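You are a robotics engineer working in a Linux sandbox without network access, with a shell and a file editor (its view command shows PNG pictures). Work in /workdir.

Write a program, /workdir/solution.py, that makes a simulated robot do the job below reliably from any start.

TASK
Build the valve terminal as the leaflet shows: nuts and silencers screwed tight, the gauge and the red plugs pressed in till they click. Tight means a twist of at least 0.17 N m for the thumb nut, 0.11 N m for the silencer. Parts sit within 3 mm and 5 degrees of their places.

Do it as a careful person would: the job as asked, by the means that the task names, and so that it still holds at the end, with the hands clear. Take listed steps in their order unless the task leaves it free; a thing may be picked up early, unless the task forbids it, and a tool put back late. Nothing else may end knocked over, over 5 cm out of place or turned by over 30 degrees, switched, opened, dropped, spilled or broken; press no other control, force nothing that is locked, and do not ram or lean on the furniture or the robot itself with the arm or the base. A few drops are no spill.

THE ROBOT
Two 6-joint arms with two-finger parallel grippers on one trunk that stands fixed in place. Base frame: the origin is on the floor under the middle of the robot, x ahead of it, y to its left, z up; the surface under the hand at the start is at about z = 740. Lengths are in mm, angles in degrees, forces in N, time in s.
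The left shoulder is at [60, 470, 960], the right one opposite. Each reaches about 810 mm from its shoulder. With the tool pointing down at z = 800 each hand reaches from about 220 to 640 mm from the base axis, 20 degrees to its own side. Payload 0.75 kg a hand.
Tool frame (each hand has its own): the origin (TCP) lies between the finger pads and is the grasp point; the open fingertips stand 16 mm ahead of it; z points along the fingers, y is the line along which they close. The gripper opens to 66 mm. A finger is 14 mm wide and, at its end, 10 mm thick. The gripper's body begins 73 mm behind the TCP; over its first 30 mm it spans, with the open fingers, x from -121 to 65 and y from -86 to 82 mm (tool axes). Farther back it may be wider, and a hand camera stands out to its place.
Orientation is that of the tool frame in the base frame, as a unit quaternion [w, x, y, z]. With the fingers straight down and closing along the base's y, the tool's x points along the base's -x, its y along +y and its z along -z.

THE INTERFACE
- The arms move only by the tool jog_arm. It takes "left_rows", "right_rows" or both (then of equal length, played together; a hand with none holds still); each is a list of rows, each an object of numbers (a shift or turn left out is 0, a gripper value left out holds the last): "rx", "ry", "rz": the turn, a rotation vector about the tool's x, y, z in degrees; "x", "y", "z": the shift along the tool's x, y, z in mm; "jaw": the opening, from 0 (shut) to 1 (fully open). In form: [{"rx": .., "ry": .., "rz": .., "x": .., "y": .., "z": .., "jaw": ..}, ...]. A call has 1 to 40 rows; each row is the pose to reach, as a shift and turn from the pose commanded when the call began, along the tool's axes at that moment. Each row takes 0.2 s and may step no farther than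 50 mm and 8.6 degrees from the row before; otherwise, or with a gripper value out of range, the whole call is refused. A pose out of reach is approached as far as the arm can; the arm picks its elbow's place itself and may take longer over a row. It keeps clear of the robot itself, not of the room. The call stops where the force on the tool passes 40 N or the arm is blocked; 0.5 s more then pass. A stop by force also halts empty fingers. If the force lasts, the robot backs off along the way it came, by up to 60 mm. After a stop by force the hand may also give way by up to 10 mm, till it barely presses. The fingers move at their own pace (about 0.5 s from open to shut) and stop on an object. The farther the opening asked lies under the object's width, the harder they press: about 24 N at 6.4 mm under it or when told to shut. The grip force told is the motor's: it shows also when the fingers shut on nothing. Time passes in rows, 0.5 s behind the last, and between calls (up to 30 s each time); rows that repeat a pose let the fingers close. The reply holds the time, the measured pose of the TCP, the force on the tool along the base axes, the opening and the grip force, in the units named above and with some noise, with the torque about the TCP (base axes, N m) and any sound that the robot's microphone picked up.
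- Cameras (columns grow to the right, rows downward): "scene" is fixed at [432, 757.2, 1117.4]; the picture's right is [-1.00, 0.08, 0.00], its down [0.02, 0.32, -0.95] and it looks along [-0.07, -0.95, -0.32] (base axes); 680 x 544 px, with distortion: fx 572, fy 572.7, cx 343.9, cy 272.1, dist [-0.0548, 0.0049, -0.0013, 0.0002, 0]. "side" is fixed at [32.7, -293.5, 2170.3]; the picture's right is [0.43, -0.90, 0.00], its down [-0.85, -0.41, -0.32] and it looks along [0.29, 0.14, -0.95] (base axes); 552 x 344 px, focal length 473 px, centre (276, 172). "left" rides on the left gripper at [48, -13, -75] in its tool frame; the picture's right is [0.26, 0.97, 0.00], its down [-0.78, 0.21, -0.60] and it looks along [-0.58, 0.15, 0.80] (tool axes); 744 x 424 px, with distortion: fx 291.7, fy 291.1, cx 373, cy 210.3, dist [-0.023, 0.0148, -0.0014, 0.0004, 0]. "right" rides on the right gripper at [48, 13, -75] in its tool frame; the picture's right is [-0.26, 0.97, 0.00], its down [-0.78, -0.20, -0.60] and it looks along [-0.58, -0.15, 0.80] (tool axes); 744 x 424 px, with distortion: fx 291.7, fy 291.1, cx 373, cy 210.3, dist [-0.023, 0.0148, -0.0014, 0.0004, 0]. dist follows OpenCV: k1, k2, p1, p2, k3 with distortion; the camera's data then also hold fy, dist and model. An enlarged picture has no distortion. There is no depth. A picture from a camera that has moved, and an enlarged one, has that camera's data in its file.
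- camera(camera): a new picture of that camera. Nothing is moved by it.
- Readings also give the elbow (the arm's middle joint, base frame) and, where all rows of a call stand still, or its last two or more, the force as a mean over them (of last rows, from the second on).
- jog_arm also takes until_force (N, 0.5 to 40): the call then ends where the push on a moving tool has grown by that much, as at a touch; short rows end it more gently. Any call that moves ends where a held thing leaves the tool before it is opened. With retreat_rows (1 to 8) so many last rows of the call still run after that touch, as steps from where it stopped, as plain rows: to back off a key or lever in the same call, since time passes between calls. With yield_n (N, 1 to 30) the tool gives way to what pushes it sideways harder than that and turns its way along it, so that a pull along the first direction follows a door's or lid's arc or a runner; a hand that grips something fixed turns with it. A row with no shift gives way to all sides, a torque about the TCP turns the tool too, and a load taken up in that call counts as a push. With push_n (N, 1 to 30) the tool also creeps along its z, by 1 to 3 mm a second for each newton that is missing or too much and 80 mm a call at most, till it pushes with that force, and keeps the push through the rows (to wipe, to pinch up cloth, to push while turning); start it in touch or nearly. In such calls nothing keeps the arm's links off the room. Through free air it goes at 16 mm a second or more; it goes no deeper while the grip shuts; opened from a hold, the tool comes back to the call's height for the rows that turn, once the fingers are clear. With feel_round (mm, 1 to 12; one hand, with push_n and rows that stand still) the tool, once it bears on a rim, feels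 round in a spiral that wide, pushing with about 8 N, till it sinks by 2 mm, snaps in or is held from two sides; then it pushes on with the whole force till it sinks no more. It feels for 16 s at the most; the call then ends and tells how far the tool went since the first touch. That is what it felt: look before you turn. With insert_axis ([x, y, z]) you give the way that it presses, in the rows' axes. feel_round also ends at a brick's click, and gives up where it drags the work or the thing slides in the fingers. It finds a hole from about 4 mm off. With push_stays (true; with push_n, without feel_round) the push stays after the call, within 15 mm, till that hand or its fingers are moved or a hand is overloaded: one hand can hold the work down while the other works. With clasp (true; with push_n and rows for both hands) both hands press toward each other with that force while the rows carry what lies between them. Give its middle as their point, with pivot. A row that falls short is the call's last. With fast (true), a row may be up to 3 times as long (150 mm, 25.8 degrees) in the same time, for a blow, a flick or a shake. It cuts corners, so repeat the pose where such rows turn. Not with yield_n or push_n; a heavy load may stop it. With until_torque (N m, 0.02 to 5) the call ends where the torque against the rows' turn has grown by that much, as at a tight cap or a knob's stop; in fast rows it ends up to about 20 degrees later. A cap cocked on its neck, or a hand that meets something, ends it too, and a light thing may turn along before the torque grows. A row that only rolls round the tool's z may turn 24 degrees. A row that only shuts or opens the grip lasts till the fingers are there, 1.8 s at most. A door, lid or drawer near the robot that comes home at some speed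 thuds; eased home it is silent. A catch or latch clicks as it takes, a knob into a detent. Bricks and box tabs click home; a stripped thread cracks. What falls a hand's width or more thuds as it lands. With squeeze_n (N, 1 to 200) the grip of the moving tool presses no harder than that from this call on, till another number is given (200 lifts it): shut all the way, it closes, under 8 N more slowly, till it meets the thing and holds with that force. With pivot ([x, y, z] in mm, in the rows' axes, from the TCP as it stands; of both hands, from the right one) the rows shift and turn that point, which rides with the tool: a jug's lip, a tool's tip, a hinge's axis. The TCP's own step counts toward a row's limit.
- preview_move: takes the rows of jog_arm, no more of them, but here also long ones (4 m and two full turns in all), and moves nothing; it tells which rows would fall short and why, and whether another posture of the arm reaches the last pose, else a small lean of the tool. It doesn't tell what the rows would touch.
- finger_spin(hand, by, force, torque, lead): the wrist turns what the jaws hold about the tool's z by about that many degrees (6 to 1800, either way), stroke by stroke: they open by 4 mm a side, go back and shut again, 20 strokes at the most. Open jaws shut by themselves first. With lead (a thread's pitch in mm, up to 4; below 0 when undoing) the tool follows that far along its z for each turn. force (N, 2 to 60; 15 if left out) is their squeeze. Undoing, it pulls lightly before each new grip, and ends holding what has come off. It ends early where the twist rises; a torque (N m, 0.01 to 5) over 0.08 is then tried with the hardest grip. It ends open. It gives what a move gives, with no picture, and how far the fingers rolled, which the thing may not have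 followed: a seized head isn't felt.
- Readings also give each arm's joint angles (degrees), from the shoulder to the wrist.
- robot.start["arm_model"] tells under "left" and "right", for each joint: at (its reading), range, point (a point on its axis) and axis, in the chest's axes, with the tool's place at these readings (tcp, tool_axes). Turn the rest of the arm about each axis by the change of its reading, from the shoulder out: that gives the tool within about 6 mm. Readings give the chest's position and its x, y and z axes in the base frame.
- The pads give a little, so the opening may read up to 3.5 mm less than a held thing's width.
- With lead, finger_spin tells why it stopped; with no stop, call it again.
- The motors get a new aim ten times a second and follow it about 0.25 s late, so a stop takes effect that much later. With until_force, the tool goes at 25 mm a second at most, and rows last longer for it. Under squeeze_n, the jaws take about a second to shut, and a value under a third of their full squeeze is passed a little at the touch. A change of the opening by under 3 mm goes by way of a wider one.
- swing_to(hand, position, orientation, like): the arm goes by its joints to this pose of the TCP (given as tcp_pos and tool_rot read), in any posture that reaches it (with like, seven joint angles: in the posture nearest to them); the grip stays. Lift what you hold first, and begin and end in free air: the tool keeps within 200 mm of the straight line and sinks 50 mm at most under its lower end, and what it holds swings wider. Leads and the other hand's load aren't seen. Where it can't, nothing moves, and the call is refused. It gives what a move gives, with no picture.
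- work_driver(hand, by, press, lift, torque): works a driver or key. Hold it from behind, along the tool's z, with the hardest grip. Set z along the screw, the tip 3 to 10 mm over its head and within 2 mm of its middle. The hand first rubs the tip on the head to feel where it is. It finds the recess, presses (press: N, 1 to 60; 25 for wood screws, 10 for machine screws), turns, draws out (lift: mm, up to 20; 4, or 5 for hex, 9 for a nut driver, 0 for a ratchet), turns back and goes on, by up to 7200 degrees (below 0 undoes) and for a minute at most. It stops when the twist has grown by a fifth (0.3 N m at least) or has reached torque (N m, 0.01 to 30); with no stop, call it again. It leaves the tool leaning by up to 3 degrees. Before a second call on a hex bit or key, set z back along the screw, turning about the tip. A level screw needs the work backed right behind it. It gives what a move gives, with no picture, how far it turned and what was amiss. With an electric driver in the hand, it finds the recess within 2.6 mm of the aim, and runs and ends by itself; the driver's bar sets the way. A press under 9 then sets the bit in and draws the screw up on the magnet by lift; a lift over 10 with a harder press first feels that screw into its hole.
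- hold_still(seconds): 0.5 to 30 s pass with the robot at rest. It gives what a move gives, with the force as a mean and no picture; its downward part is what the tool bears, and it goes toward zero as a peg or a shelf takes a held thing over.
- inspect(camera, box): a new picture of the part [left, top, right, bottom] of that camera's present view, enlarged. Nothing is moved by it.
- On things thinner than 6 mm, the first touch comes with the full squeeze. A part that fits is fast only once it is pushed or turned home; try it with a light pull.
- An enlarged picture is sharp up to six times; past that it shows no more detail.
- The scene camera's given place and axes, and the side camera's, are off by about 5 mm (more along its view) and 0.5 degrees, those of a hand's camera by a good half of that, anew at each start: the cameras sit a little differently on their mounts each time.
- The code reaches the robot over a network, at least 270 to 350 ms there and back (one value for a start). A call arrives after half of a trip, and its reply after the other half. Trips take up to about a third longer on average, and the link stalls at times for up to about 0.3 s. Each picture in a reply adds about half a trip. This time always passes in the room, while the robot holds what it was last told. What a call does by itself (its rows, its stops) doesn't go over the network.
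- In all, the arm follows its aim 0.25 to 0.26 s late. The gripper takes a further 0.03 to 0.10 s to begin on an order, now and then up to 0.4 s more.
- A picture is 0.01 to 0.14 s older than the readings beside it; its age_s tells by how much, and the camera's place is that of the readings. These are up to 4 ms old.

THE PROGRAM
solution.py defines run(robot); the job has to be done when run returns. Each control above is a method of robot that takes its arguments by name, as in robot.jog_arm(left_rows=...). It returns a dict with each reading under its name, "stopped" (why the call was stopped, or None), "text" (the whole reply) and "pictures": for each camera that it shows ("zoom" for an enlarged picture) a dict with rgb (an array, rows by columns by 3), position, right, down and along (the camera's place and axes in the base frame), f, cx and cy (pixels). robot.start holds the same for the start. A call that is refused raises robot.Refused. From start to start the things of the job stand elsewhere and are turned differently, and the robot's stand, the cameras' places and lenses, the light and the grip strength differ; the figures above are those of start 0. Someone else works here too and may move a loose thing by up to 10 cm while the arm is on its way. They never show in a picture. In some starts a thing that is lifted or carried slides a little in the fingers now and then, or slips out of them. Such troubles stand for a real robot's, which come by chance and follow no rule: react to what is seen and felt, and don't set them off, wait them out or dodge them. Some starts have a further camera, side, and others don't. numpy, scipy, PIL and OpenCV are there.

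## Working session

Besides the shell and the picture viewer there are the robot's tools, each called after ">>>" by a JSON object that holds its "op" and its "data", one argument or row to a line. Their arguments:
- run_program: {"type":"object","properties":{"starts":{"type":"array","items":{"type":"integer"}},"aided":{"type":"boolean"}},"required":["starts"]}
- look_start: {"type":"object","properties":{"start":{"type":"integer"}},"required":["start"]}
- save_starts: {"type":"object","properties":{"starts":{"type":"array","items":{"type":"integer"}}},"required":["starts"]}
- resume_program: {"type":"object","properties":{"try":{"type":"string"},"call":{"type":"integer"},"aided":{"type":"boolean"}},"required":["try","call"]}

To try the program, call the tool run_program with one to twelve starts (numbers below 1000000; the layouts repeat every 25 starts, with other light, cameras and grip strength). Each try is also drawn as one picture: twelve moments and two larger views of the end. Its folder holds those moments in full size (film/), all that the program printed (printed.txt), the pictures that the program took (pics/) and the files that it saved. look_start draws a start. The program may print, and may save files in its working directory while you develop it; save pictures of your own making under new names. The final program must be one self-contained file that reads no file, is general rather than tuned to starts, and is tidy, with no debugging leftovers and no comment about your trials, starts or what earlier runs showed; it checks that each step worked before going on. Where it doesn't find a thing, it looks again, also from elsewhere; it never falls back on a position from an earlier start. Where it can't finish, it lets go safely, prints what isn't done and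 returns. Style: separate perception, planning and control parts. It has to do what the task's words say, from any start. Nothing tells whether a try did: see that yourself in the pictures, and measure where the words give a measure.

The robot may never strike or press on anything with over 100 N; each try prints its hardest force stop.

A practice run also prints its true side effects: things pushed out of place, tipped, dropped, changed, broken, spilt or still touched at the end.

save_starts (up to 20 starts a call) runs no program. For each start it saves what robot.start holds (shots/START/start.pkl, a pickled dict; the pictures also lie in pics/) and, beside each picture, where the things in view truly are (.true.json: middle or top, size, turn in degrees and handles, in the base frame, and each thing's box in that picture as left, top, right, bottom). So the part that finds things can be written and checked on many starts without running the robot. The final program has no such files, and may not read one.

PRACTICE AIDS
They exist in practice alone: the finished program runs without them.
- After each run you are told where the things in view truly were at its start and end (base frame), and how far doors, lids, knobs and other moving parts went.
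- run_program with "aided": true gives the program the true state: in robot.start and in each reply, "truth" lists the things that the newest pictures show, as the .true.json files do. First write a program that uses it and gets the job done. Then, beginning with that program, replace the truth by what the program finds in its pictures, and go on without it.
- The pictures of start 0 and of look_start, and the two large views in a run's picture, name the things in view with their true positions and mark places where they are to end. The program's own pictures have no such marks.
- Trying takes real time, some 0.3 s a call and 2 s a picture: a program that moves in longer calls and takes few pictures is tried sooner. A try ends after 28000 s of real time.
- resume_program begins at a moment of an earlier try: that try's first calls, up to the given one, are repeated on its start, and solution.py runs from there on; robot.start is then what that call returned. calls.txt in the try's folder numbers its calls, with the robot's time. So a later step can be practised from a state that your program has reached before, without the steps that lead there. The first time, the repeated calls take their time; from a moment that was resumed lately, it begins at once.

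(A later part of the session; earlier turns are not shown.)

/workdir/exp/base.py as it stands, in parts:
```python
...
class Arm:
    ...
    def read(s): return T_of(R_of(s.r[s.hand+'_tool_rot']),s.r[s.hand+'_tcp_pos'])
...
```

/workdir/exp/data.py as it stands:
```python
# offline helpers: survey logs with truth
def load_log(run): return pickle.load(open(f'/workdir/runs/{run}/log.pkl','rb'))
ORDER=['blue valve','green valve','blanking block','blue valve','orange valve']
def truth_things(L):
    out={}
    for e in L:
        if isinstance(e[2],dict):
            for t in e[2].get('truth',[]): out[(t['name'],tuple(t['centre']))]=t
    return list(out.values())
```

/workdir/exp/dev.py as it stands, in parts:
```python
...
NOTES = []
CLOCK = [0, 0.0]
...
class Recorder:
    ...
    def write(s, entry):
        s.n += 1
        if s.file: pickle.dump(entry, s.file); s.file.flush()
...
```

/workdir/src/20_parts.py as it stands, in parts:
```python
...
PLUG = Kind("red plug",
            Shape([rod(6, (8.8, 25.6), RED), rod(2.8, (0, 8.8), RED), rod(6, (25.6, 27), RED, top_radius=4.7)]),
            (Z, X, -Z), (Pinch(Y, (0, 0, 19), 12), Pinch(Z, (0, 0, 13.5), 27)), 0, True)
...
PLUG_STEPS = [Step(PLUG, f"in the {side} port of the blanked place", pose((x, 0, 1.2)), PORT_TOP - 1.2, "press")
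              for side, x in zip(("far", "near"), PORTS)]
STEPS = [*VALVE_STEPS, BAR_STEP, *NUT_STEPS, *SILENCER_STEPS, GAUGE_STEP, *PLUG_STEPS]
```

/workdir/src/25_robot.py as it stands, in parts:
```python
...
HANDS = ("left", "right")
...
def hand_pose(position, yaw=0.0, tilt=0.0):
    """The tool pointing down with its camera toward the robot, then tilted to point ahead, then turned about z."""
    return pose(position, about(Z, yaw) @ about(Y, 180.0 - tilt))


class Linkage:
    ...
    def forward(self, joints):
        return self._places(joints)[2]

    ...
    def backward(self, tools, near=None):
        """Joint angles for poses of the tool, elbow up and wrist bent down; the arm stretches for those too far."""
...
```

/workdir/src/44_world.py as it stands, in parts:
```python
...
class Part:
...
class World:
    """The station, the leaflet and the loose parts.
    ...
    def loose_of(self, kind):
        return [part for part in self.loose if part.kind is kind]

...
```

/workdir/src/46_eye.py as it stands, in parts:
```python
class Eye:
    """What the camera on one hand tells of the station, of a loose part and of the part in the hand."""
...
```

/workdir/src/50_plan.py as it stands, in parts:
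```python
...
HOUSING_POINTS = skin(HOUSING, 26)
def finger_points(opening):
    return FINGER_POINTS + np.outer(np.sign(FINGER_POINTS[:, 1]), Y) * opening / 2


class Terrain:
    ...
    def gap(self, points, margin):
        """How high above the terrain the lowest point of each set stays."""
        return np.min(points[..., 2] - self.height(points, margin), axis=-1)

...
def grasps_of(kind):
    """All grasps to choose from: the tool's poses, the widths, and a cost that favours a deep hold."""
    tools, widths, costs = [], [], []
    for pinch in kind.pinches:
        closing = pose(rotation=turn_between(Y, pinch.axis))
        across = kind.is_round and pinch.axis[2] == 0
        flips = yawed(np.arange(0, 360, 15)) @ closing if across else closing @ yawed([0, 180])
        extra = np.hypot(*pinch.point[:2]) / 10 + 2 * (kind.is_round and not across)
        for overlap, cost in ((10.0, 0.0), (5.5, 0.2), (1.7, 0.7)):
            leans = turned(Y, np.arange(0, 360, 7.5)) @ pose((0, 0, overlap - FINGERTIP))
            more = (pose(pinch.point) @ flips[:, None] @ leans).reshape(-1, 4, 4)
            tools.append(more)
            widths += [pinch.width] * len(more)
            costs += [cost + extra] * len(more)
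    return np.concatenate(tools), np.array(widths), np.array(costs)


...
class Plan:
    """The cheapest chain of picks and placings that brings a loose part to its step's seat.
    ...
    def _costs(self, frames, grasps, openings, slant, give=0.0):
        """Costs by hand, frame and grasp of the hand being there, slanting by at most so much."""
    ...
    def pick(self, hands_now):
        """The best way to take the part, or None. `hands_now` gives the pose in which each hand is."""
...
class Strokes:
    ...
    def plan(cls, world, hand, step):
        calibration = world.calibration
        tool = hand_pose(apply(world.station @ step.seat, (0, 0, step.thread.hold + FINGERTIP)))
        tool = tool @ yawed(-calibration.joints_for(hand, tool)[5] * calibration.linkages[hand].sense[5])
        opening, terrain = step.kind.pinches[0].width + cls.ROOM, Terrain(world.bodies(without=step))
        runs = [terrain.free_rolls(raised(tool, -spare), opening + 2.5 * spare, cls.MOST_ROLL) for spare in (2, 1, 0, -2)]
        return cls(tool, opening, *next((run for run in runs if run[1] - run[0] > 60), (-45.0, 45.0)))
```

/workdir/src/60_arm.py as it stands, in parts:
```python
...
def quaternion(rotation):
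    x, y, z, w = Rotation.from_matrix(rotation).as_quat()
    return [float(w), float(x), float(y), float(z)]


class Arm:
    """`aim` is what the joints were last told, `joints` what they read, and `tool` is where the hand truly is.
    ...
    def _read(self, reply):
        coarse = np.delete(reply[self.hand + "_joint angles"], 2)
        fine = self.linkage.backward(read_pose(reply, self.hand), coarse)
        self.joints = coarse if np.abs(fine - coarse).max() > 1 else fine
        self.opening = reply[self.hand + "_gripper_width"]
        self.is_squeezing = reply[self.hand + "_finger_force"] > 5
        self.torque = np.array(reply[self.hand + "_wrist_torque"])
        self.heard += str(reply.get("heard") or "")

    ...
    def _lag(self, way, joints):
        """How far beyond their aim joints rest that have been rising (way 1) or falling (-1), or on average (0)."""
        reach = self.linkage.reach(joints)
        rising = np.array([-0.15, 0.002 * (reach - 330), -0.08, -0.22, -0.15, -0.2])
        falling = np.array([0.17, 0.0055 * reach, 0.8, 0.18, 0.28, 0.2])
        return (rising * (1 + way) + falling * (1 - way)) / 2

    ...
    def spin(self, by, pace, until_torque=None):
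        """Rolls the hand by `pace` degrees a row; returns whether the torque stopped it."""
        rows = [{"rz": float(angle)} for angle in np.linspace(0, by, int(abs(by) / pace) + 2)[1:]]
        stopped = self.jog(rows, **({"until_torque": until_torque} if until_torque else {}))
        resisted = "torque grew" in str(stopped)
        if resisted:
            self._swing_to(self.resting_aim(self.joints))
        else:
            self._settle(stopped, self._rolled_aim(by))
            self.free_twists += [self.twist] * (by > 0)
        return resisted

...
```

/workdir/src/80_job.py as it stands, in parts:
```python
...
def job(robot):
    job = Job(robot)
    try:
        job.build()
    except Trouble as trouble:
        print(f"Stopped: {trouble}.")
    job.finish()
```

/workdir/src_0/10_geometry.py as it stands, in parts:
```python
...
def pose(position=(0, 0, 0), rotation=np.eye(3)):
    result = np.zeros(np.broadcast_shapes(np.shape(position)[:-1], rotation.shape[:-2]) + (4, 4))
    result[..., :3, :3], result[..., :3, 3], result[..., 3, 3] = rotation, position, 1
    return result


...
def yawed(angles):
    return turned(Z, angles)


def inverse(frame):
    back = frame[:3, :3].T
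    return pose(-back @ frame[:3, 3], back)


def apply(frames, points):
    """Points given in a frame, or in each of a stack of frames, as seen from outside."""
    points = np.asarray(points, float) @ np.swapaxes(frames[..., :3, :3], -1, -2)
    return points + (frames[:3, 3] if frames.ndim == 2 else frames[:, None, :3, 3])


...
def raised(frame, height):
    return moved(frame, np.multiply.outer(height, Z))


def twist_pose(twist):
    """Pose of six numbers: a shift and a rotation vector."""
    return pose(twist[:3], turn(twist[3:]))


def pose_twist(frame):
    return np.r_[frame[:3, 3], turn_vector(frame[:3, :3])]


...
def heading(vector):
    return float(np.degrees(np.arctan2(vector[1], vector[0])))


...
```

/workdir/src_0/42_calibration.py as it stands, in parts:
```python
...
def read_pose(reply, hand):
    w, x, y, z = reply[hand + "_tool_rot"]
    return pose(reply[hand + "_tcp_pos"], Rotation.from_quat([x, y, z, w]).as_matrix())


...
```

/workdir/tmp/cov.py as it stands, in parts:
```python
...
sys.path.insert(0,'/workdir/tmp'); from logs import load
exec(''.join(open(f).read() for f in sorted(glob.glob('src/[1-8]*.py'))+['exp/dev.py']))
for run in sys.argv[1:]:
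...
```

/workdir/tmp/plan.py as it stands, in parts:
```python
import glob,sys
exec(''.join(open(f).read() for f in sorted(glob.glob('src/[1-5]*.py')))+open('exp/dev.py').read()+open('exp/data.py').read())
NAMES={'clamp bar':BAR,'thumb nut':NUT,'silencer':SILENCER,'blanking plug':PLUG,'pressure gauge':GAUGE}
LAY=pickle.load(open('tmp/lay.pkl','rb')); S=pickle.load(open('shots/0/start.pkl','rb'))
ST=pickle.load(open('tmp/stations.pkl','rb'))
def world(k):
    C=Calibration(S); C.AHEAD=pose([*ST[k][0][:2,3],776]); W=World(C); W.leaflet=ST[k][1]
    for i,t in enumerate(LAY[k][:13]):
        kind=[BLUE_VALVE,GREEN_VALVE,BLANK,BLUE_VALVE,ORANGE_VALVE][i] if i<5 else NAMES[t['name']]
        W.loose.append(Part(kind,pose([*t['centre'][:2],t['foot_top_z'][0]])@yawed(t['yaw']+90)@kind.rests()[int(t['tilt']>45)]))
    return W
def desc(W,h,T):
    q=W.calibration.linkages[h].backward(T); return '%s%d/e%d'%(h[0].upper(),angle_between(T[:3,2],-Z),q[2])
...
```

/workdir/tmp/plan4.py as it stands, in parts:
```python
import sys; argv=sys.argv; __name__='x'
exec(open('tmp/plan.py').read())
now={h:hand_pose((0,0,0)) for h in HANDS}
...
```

```bash
cd /workdir && cat > tmp/mock.py <<'E'
import sys,glob
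argv=sys.argv; __name__='x'
exec(open('tmp/plan.py').read().replace("src/[1-5]*.py","src/[1-8]*.py"))
K,PF=int(argv[1]),float(argv[2]); rng=np.random.default_rng(K)
TW=world(K); ST0=TW.station
class Mock:
    Refused=ValueError
    def __init__(s):
        s.start=S; s.L=TW.calibration.linkages; s.t=0
        s.q={h:np.delete(S[h+'_joint angles'],2) for h in HANDS}; s.aim={h:s.q[h].copy() for h in HANDS}
        s.w={h:66. for h in HANDS}; s.held={h:None for h in HANDS}; s.shut={h:False for h in HANDS}; s.fixed={}; s.tq=0; s.heard=None
    def tool(s,h): return s.L[h].forward(s.q[h])
    def seat_of(s,p):
        for st in STEPS:
            if st.kind is p.kind and np.hypot(*(inverse(ST0@st.seat)@p.frame)[:2,3])<2.5: return st
    def go(s,h,aim):
        s.aim[h]=aim; a=Arm.__new__(Arm); a.linkage=s.L[h]
        q=np.clip(s.q[h],aim+a._lag(1,aim),aim+a._lag(-1,aim))+rng.normal(0,.02,6); old=s.q[h]; s.q[h]=q; s.tq=0.06
        if s.held[h]:
            p,g=s.held[h]; fr=s.tool(h)@g; st=s.seat_of(p)
            if p in s.fixed:
                s.fixed[p]-=(q[5]-old[5])*s.L[h].sense[5]/360
                if s.fixed[p]<0: s.fixed[p]=0; s.tq=0.33
                p.frame=raised(ST0@st.seat,s.fixed[p]); return
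            floor=(ST0@st.seat)[2,3]+st.start_height if st else 740; low=apply(fr,p.kind.shape.corners)[:,2].min()
            if low<floor:
                s.q[h]=s.L[h].backward(raised(s.tool(h),floor-low),q); fr=s.tool(h)@g
                if st and st.thread: s.fixed[p]=st.thread.length
            p.frame=fr
    def reply(s,stopped=None):
        r={'stopped':stopped,'time':s.t,'text':'','heard':s.heard}; s.heard=None
        for h in HANDS:
            T=s.tool(h); r.update({h+'_tcp_pos':T[:3,3],h+'_tool_rot':quaternion(T[:3,:3]),h+'_joint angles':np.insert(s.q[h],2,0),h+'_gripper_width':s.w[h],h+'_finger_force':24*s.shut[h],h+'_wrist_torque':[0,0,s.tq]})
        return r
    def swing_to(s,hand,position,orientation,like):
        aim=np.delete(like,2); s.t+=1.2+np.abs(aim-s.aim[hand]).max()/60; s.go(hand,aim); return s.reply()
    def drop(s,h):
        p=s.held[h][0]; s.held[h]=None; st=s.seat_of(p)
        if p in s.fixed: return
        if st and p.frame[2,3]<(ST0@st.seat)[2,3]+st.entry: 
            p.frame=raised(ST0@st.seat,st.start_height)
            if st.thread: s.fixed[p]=st.thread.length
        elif apply(p.frame,p.kind.shape.corners)[:,2].min()>743: p.frame=pose((rng.uniform(300,520),rng.uniform(150,230),740))
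    def jog_arm(s,until_torque=None,push_n=None,feel_round=None,**kw):
        (key,rows),=kw.items(); h=key[:-5]; assert 1<=len(rows)<=40,len(rows); T=s.L[h].forward(s.aim[h]); last=np.zeros(6); s.t+=.85
        if feel_round:
            s.t+=6; p=s.held[h][0]; st=s.seat_of(p)
            if st:
                s.go(h,s.L[h].backward(raised(T,-20),s.aim[h])); s.aim[h]=s.q[h]
                if st.fixing=='press': s.heard='snap'
            return s.reply('it sank' if st else None)
        for row in rows:
            tw=np.array([row.get(k,0) for k in ('x','y','z','rx','ry','rz')]); s.t+=.2
            pure=not tw[:5].any()
            if pure: assert abs(tw[5]-last[5])<=24
            else:
                d=pose_twist(inverse(twist_pose(last))@twist_pose(tw)); assert np.linalg.norm(d[:3])<=50 and np.linalg.norm(d[3:])<=8.6,d
            last=tw; s.go(h,s.L[h].backward(T@twist_pose(tw),s.aim[h]))
            if 'jaw' in row:
                s.shut[h]=row['jaw']==0
                if row['jaw']>0:
                    s.w[h]=66*row['jaw']
                    if s.held[h]: s.drop(h)
                else:
                    s.w[h]=0
                    for p in TW.loose:
                        g=inverse(s.tool(h))@p.frame; c=apply(g,p.kind.shape.corners)
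                        if np.linalg.norm(apply(g,p.kind.shape.middle))<32:
                            s.w[h]=min((pi.width for pi in p.kind.pinches),key=lambda w:abs(w-np.ptp(c[:,1])))-.8; s.held[h]=(p,g); break
            if until_torque and s.tq>.2: s.aim[h]=s.q[h]; return s.reply('the torque grew by the amount asked')
        if s.held[h] and s.held[h][0] not in s.fixed and rng.random()<PF/3:
            s.drop(h); s.w[h]=0; s.aim[h]=s.q[h]; return s.reply('the held thing left the tool')
        return s.reply()
R=Mock()
def near(kind,frame,tol=12):
    if rng.random()<PF: return None
    ps=[p for p in TW.loose if p.kind is kind and np.linalg.norm(apply(p.frame,kind.shape.middle)-apply(frame,kind.shape.middle))<tol]
    if not ps: return None
    f=ps[0].frame
    if kind.alike!=360:
        f=max((f@yawed(y) for y in range(0,360,kind.alike or 1)),key=lambda x:x[:3,0]@frame[:3,0])
    return f
def shoot(s,focus=None,margin=0): R.t+=1.2; s.pictures=[]
def station(s,held=()):
    s.calibration.AHEAD=ST0; s.calibration.sightings.append((s.hand,)); return ST0
Eye.shoot=shoot; Eye.view=shoot; Eye.station=station
Eye._fit_part=lambda s,kind,guess,*a: near(kind,guess)
def stock(s,views):
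    s.leaflet=TW.leaflet; s.loose=[Part(p.kind,p.frame) for p in TW.loose if R.seat_of(p) not in s.seated]
World.take_stock=stock
_n=note
def note(*a):
    CLOCK[1]=R.t; _n(*a)
    if a[0] in argv[3].split(','): print(NOTES[-1],end='',flush=True)
job(R); print(R.t,R.fixed.values())
E
export OMP_NUM_THREADS=1 OPENBLAS_NUM_THREADS=1; time ./py tmp/mock.py 0 0 "DONE,TROUBLE,TIGHT,first stroke,wrench" 2>&1 | tail -50; cat tmp/d1.txt tmp/d2.txt
```

```text
[0 189] DONE the blue valve on place 1
[0 316] DONE the green valve on place 2
[0 441] DONE the blue valve on place 4
[0 570] DONE the orange valve on place 5
[0 699] DONE the blanking block on place 3
[0 821] DONE the clamp bar over the studs
[0 876] first stroke 150.0 -162 162 0.06
[0 887] DONE the thumb nut on the left stud
[0 945] first stroke 150.0 -162 162 0.06
[0 956] DONE the thumb nut on the right stud
Traceback (most recent call last):
  File "/workdir/tmp/mock.py", line 95, in <module>
    job(R); print(R.t,R.fixed.values())
    ~~~^^^
  File "<string>", line 2360, in job
  File "<string>", line 2338, in build
  File "<string>", line 2325, in _insist
  File "<string>", line 2305, in _complete
  File "<string>", line 2295, in _clamp
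  File "<string>", line 2272, in _turn
  File "<string>", line 2126, in run_near
  File "<string>", line 2095, in _turn_down
  File "<string>", line 1807, in spin
TypeError: can't multiply sequence by non-int of type 'numpy.bool'
391 175
0 20s winfar -126..-27
1 28s gre 10 R22/e42~-10r>22/e94 R15/e115>15/e62 | bla 13 R45/e50~-30>45/e84 R15/e116>15/e70 | cla 20 L37/e51~40>37/e88 R37/e54>37/e80 R7/e115>7/e65 | winfar -126..-24
391 175
12 29s cla 15 L37/e45r>37/e73 R22/e53>22/e90 | winfar -129..-30 | gau 8 R0/e91>0/e98 R37/e80>52/e80 R0/e99>0/e109
13 33s cla 12 R37/e46~-20r>37/e67 R0/e99>0/e71 | thu 8 R0/e38>0/e33 | winfar -132..-30 | red  NONE
real	0m38.322s
user	0m25.775s
sys	0m0.916s
```

```bash
cd /workdir && sed -i 's/            self.free_twists += \[self.twist\] \* (by > 0)/            if by > 0:\n                self.free_twists.append(self.twist)/' src/60_arm.py && export OMP_NUM_THREADS=1 OPENBLAS_NUM_THREADS=1; time ./py tmp/mock.py 0 0 "DONE,TROUBLE,TIGHT,first stroke,wrench" 2>&1 | tail -n +9 | cut -c1-150; sleep 200; cat tmp/d1.txt tmp/d2.txt
```

```text
[0 945] first stroke 150.0 -162 162 0.06
[0 956] DONE the thumb nut on the right stud
[0 1194] wrench [0.27 0.27 0.27] 0.06 17.79 [-1.6  -0.76 -3.09] 23.6 
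[0 1278] wrench [0.27 0.27 0.27] 0.06 17.82 [ 1.39  0.7  -3.31] 23.6 
[0 1288] TIGHT the thumb nut on the left stud True
[0 1327] wrench [0.27 0.27 0.27] 0.06 17.83 [-0.32  0.05 -0.08] 23.6 
[0 1338] TIGHT the thumb nut on the right stud True
[0 1400] first stroke 98.9 -126 -27 0.06
[0 1413] DONE the silencer in the far exhaust
[0 1598] wrench [0.27 0.27 0.27] 0.06 17.8 [-1.8   0.14 -1.38] 18.8 
[0 1612] TIGHT the silencer in the far exhaust True
[0 1672] first stroke 150.0 -162 162 0.06
[0 1686] DONE the silencer in the near exhaust
[0 1785] wrench [0.27 0.27 0.27] 0.06 17.8 [-0.95 -0.09 -1.31] 18.8 
[0 1797] TIGHT the silencer in the near exhaust True
[0 1861] DONE the gauge in its port
[0 1927] DONE the red plug in the far port of the blanked place
[0 1993] DONE the red plug in the near port of the blanked place
The valve terminal is built.
2008.2828651609282 dict_values([np.float64(1.736350221773517e-05), 0, np.float64(8.247284499477796e-05), np.float64(0.0001567998857393091)])
391 175
0 20s winfar -126..-27
1 28s gre 10 R22/e42~-10r>22/e94 R15/e115>15/e62 | bla 13 R45/e50~-30>45/e84 R15/e116>15/e70 | cla 20 L37/e51~40>37/e88 R37/e54>37/e80 R7/e115>7/e65 | winfar -126..-24
2 39s bla 8 L29/e39>29/e64 | cla 23 L45/e44~30r>45/e84 R37/e54>37/e63 R7/e105>7/e64 | winfar -126..-27 | red 10 R0/e109>0/e99 R37/e69>52/e83 R0/e100>0/e66
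3 36s cla 14 L29/e52>29/e92 R37/e54>37/e72 R7/e107>7/e64 | winfar -126..-27
4 39s cla 11 L45/e53>45/e75 L7/e104>7/e49 | winfar -123..-21
5 40s winfar -129..-27
6 34s ora 10 R15/e36~30>15/e115 R0/e102>0/e71 | cla 14 R37/e42~-20>37/e82 R7/e121>7/e64 | winfar -126..-24
7 30s cla 13 L22/e52>22/e58 | winfar -126..-24
8 34s cla 10 L14/e48>14/e37 | winfar -126..-27 | sil 9 R0/e101>0/e100 R45/e85>44/e56 R0/e99>0/e121
9 27s winfar -126..-27
10 42s cla 11 R30/e41r>30/e67 R7/e108>7/e65 | winfar -126..-27 | red 13 R7/e119>7/e107 R37/e73>52/e87 R0/e101>0/e66
391 175
12 29s cla 15 L37/e45r>37/e73 R22/e53>22/e90 | winfar -129..-30 | gau 8 R0/e91>0/e98 R37/e80>52/e80 R0/e99>0/e109
13 33s cla 12 R37/e46~-20r>37/e67 R0/e99>0/e71 | thu 8 R0/e38>0/e33 | winfar -132..-30 | red  NONE
14 25s gre 11 L45/e46>45/e96 L14/e72>14/e55 | ora 13 R45/e41~10r>45/e83 R0/e102>0/e70 | cla 10 R22/e41r>22/e79 | winfar -126..-27
15 32s cla 15 L37/e47~30>37/e67 L7/e105>7/e49 | winfar -123..-21
16 55s ora 13 L37/e46~-10r>37/e89 R37/e52>37/e76 R0/e100>0/e71 | cla 10 L7/e82>7/e27 | winfar -126..-24 | sil 9 R7/e66>7/e98 R45/e75>44/e69 R0/e100>0/e103
17 45s bla 8 L15/e54>15/e114 L22/e77>22/e54 | cla 15 R37/e43~-30r>37/e81 R7/e114>7/e64 | winfar -126..-24
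18 27s cla 10 L22/e55>22/e52 | winfar -126..-27
19 35s blu 8 L22/e53>22/e95 L29/e73>29/e54 | cla 13 R30/e45~-30>30/e71 R7/e105>7/e64 | winfar -126..-27
20 37s cla 15 R30/e38~-20>30/e87 R7/e122>7/e64 | winfar -126..-27
21 29s winfar -126..-27
22 33s winfar -126..-27
real	1m39.026s
user	1m8.719s
sys	0m1.545s
```

```bash
cd /workdir && export OMP_NUM_THREADS=1 OPENBLAS_NUM_THREADS=1; cat > tmp/p13.py <<'E'
import sys; __name__='x'
exec(open('tmp/plan.py').read())
W=world(13); print([(t['name'],t['centre'],t['yaw'],t['tilt']) for t in LAY[13] if 'plug' in t['name']], W.station[:3,3])
W.loose=W.loose_of(PLUG); now={h:hand_pose((0,0,0)) for h in HANDS}
for s in STEPS[:-2]: W.seated[s]=0
for p in W.loose:
    for st in PLUG_STEPS:
        P=Plan(W,p,st); pk=P.pick(now); print(p.frame[:3,3],st,None if pk is None else (pk.cost,desc(W,pk.hand,pk.tool)), np.isfinite(P.to_go).sum(), len(P.to_go), np.isfinite(P.onward).sum(1))
        c=P._costs(p.frame[None],P.grasps,P.widths+16,58); print(np.isfinite(c).sum((1,2)))
E
./py tmp/p13.py; tail -3 tmp/d1.txt tmp/d2.txt
```

```text
[('blanking plug', [495.0, -142.0, 754.0], -150.0, 0), ('blanking plug', [494.0, -171.0, 746.0], 105.0, 90)] [423.71 -88.35 776.  ]
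[ 495. -142.  740.] the red plug in the far port of the blanked place (np.float64(0.4048541272094822), 'R0/e63') 96 96 [1008  972]
[  0 203]
[ 495. -142.  740.] the red plug in the near port of the blanked place (np.float64(0.3720462700887671), 'R0/e63') 96 96 [1008  972]
[  0 203]
[ 480.96 -174.49  743.03] the red plug in the far port of the blanked place None 168 168 [1055  987]
[0 0]
[ 480.96 -174.49  743.03] the red plug in the near port of the blanked place None 168 168 [1055  987]
[0 0]tail: option used in invalid context -- 3
```

```bash
cd /workdir && export OMP_NUM_THREADS=1 OPENBLAS_NUM_THREADS=1; cat > tmp/p13.py <<'E'
import sys; __name__='x'
exec(open('tmp/plan.py').read())
W=world(13); W.loose=W.loose_of(PLUG)[1:]; now={h:hand_pose((0,0,0)) for h in HANDS}
for s in STEPS[:-1]: W.seated[s]=0
p=W.loose[0]; print(p.frame)
P=Plan(W,p,PLUG_STEPS[1]); pk=P.pick(now)
for room in (16,12,8):
    c=P._costs(p.frame[None],P.grasps,P.widths+room,58); print(room,np.isfinite(c).sum((1,2)),np.isfinite(c[:,0]+P.onward).sum(1))
T=p.frame@P.grasps; ok=(T[:,2,2]<-.9)&(np.abs(T[:,2,1])<.1)
for t,w in zip(T[ok],P.widths[ok]):
    print(w,t[:3,3],t[:3,2],P.terrain.gap(apply(t,finger_points(w+16)),1.0),P.terrain.gap(apply(t,HOUSING_POINTS),13.0))
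E
./py tmp/p13.py | head -40; tail -n 3 tmp/d1.txt; tail -n 3 tmp/d2.txt
```

```text
[[  -0.      0.26    0.97  480.96]
 [  -0.     -0.97    0.26 -174.49]
 [   1.      0.      0.    743.03]
 [   0.      0.      0.      1.  ]]
16 [0 1] [0 0]
12 [0 1] [0 0]
8 [0 1] [0 0]
12 [ 501.75 -168.92  749.12] [-0.37 -0.1  -0.92] -8.799415725310496 46.63055586655855
12 [ 500.96 -169.13  749.4 ] [-0.25 -0.07 -0.97] -8.348623322872527 37.33050320623852
12 [ 500.14 -169.35  749.57] [-0.13 -0.03 -0.99] -7.703211800034296 5.213215573195157
12 [ 499.31 -169.58  749.63] [-0. -0. -1.] -6.974224326893136 1.3257878801381366
12 [ 498.48 -169.8   749.57] [ 0.13  0.03 -0.99] -7.703211800034296 -3.9236178822084185
12 [ 497.66 -170.02  749.4 ] [ 0.25  0.07 -0.97] -27.75320625923166 -10.445182925840186
12 [ 496.87 -170.23  749.12] [ 0.37  0.1  -0.92] -33.7737104673962 -21.88344579223417
12 [ 496.87 -170.23  749.12] [ 0.37  0.1  -0.92] -33.7737104673962 -43.53170396820565
12 [ 497.66 -170.02  749.4 ] [ 0.25  0.07 -0.97] -27.75320625923166 -32.17568010520495
12 [ 498.48 -169.8   749.57] [ 0.13  0.03 -0.99] -7.703211800034296 -21.83084851018384
12 [ 499.31 -169.58  749.63] [ 0. -0. -1.] -6.974224326893136 -12.674212119861863
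12 [ 500.14 -169.35  749.57] [-0.13 -0.03 -0.99] -7.703211800034296 5.213215573195157
12 [ 500.96 -169.13  749.4 ] [-0.25 -0.07 -0.97] -8.348623322872527 14.47079575812279
12 [ 501.75 -168.92  749.12] [-0.37 -0.1  -0.92] -8.799415725310496 19.217142239256077
12 [ 503.42 -168.48  753.28] [-0.37 -0.1  -0.92] -4.641957829009698 50.78801376285935
12 [ 502.09 -168.83  753.75] [-0.25 -0.07 -0.97] -4.001957104571716 41.67716942453933
12 [ 500.71 -169.2   754.03] [-0.13 -0.03 -0.99] -3.241709923852113 9.67471744937734
12 [ 499.31 -169.58  754.13] [-0. -0. -1.] -2.474224326893136 5.825787880138137
12 [ 497.91 -169.95  754.03] [ 0.13  0.03 -0.99] -3.241709923852113 0.5378839939737645
12 [ 496.54 -170.32  753.75] [ 0.25  0.07 -0.97] -23.843297179541423 -6.098516707539375
12 [ 495.21 -170.68  753.28] [ 0.37  0.1  -0.92] -38.56090625483159 -17.725987895933372
12 [ 495.21 -170.68  753.28] [ 0.37  0.1  -0.92] -38.56090625483148 -39.374246071904736
12 [ 496.54 -170.32  753.75] [ 0.25  0.07 -0.97] -23.843297179541423 -27.829013886904136
12 [ 497.91 -169.95  754.03] [ 0.13  0.03 -0.99] -3.241709923852113 -17.36934663400166
12 [ 499.31 -169.58  754.13] [ 0. -0. -1.] -2.474224326893136 -8.174212119861863
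12 [ 500.71 -169.2   754.03] [-0.13 -0.03 -0.99] -3.241709923852113 9.67471744937734
12 [ 502.09 -168.83  753.75] [-0.25 -0.07 -0.97] -4.001957104571716 18.8174619764236
12 [ 503.42 -168.48  753.28] [-0.37 -0.1  -0.92] -4.641957829009698 56.592457821401126
12 [ 504.82 -168.1   756.79] [-0.37 -0.1  -0.92] -1.1312156054668776 58.412602884326816
12 [ 503.04 -168.58  757.42] [-0.25 -0.07 -0.97] -0.3314389646733389 45.347687564437706
12 [ 501.19 -169.07  757.8 ] [-0.13 -0.03 -0.99] 0.5257805493683918 13.442207922597845
12 [ 499.31 -169.58  757.93] [-0. -0. -1.] 1.3257756731068184 9.625787880138091
12 [ 497.43 -170.08  757.8 ] [ 0.13  0.03 -0.99] -1.2070046993344477 4.3053744671942695
9 27s winfar -126..-27
10 42s cla 11 R30/e41r>30/e67 R7/e108>7/e65 | winfar -126..-27 | red 13 R7/e119>7/e107 R37/e73>52/e87 R0/e101>0/e66
11 29s ora 10 L45/e51>45/e85 R29/e40>29/e94 | cla 14 R30/e43~-40>30/e72 R7/e106>7/e65 | thu  NONE | winfar -123..-24
22 33s winfar -126..-27
23 27s ora 8 L15/e42>15/e117 R29/e40>29/e94 | cla  NONE | winfar -126..-27
24 27s cla 9 R37/e44>37/e98 R0/e81>0/e82 | winfar -126..-27
```

```bash
cd /workdir && export OMP_NUM_THREADS=1 OPENBLAS_NUM_THREADS=1; cat > tmp/p13.py <<'E'
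import sys; __name__='x'
exec(open('tmp/plan.py').read())
for k,n in ((13,'plug'),(2,'plug'),(10,'plug'),(11,'nut'),(23,'bar')):
    print(k,ST[k][0][:3,3].round(),[(t['centre'],t['yaw'],t['tilt'],t['foot_top_z'],t['size']) for t in LAY[k] if n in t['name']])
print([(t['name'],t['centre']) for t in LAY[11]])
print([(t['name'],t['centre'],t['yaw']) for t in LAY[23]], ST[23][1][:3,3], heading(ST[23][1][:,0]))
E
./py tmp/p13.py | head -40; ./py - <<'E'
import cv2,numpy as np
a=[cv2.imread('shots/%d/pics/000_scene.png'%k)[130:500] for k in (11,23)]
cv2.imwrite('tmp/a.png',np.hstack(a))
E
ls shots/11 shots/11/pics
```

```text
13 [424. -88. 776.] [([495.0, -142.0, 754.0], -150.0, 0, [740.0, 767.0], [12.0, 12.0, 27.0]), ([494.0, -171.0, 746.0], 105.0, 90, [737.0, 755.0], [12.0, 12.0, 27.0])]
2 [423. -38. 776.] [([456.0, -462.0, 746.0], -10.0, 90, [737.0, 755.0], [12.0, 12.0, 27.0]), ([510.0, -482.0, 754.0], -113.0, 0, [740.0, 767.0], [12.0, 12.0, 27.0])]
10 [422. -37. 776.] [([360.0, -257.0, 754.0], 95.0, 90, [745.0, 763.0], [12.0, 12.0, 27.0]), ([354.0, -360.0, 754.0], -102.0, 0, [740.0, 767.0], [12.0, 12.0, 27.0])]
11 [422. -38. 776.] [([464.0, -471.0, 749.0], -79.0, 0, [740.0, 759.0], [25.0, 25.0, 19.0]), ([327.0, -172.0, 750.0], -112.0, 4, [739.0, 761.0], [25.0, 25.0, 19.0])]
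23 [424. -38. 776.] [([604.0, -19.0, 745.0], -98.0, 0, [740.0, 750.0], [204.0, 16.0, 10.0])]
[('solenoid valve', [381.0, 223.0, 763.0]), ('solenoid valve', [520.0, 175.0, 763.0]), ('blanking block', [487.0, 258.0, 757.0]), ('solenoid valve', [607.0, 136.0, 763.0]), ('solenoid valve', [723.0, 211.0, 763.0]), ('clamp bar', [582.0, -67.0, 745.0]), ('thumb nut', [464.0, -471.0, 749.0]), ('silencer', [626.0, -213.0, 762.0]), ('blanking plug', [548.0, -267.0, 754.0]), ('thumb nut', [327.0, -172.0, 750.0]), ('silencer', [337.0, -377.0, 762.0]), ('blanking plug', [629.0, -308.0, 754.0]), ('pressure gauge', [382.0, -465.0, 757.0])]
[('solenoid valve', [539.0, 80.0, 763.0], 15.0), ('solenoid valve', [538.0, 247.0, 763.0], -163.0), ('blanking block', [499.0, -16.0, 757.0], -3.0), ('solenoid valve', [374.0, 229.0, 763.0], 144.0), ('solenoid valve', [636.0, 209.0, 763.0], -93.0), ('clamp bar', [604.0, -19.0, 745.0], -98.0), ('thumb nut', [533.0, -93.0, 749.0], 116.0), ('silencer', [590.0, -266.0, 762.0], 78.0), ('blanking plug', [431.0, -471.0, 754.0], 126.0), ('thumb nut', [515.0, -219.0, 749.0], 77.0), ('silencer', [601.0, -462.0, 762.0], -114.0), ('blanking plug', [561.0, -179.0, 754.0], -69.0), ('pressure gauge', [347.0, -352.0, 757.0], 171.0)] [ 797. -134.  740.] -8.0
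shots/11:
pics
start.pkl

shots/11/pics:
000_left.json
000_left.png
000_left.true.json
000_right.json
000_right.png
000_right.true.json
000_scene.json
000_scene.png
000_scene.true.json
000_side.json
000_side.png
000_side.true.json
```

```bash
cd /workdir && export OMP_NUM_THREADS=1 OPENBLAS_NUM_THREADS=1; python3 - <<'E'
def sub(path, old, new):
    s=open(path).read(); assert s.count(old)==1,(path,old); open(path,'w').write(s.replace(old,new))
sub('tmp/plan.py',"t['foot_top_z'][0]])","round(t['foot_top_z'][0])+(3 if t['tilt']>45 and kind is PLUG else 0) if t['tilt']<45 or kind is PLUG else 740])")
sub('src/50_plan.py',"((10.0, 0.0), (5.5, 0.2), (1.7, 0.7))","((10.0, 0.0), (5.5, 0.2), (1.7, 0.7), (0.2, 1.5))")
E
./py tmp/plan.py 13 2 > tmp/d1.txt 2>&1 & ./py tmp/plan.py 11 23 > tmp/d2.txt 2>&1; wait; cat tmp/d1.txt tmp/d2.txt
```

```text
391 175
13 51s cla 12 R37/e46~-20r>37/e67 R0/e99>0/e71 | thu 8 R0/e38>0/e33 | winfar -132..-30 | red 11 R7/e56>7/e79 R45/e63>44/e69 R0/e91>0/e85
2 49s bla 8 L29/e39>29/e64 | cla 21 L45/e44~30r>45/e73 L15/e105>15/e46 | winfar -126..-27
391 175
11 42s ora 10 L45/e51>45/e85 R29/e40>29/e94 | cla 14 R30/e43~-40>30/e72 R7/e106>7/e65 | thu 8 R37/e121>37/e70 R0/e101>0/e81 | winfar -123..-24
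23 39s ora 8 L15/e42>15/e117 R29/e40>29/e94 | cla 23 L52/e48~40>52/e74 L15/e102>15/e46 | winfar -126..-27
```

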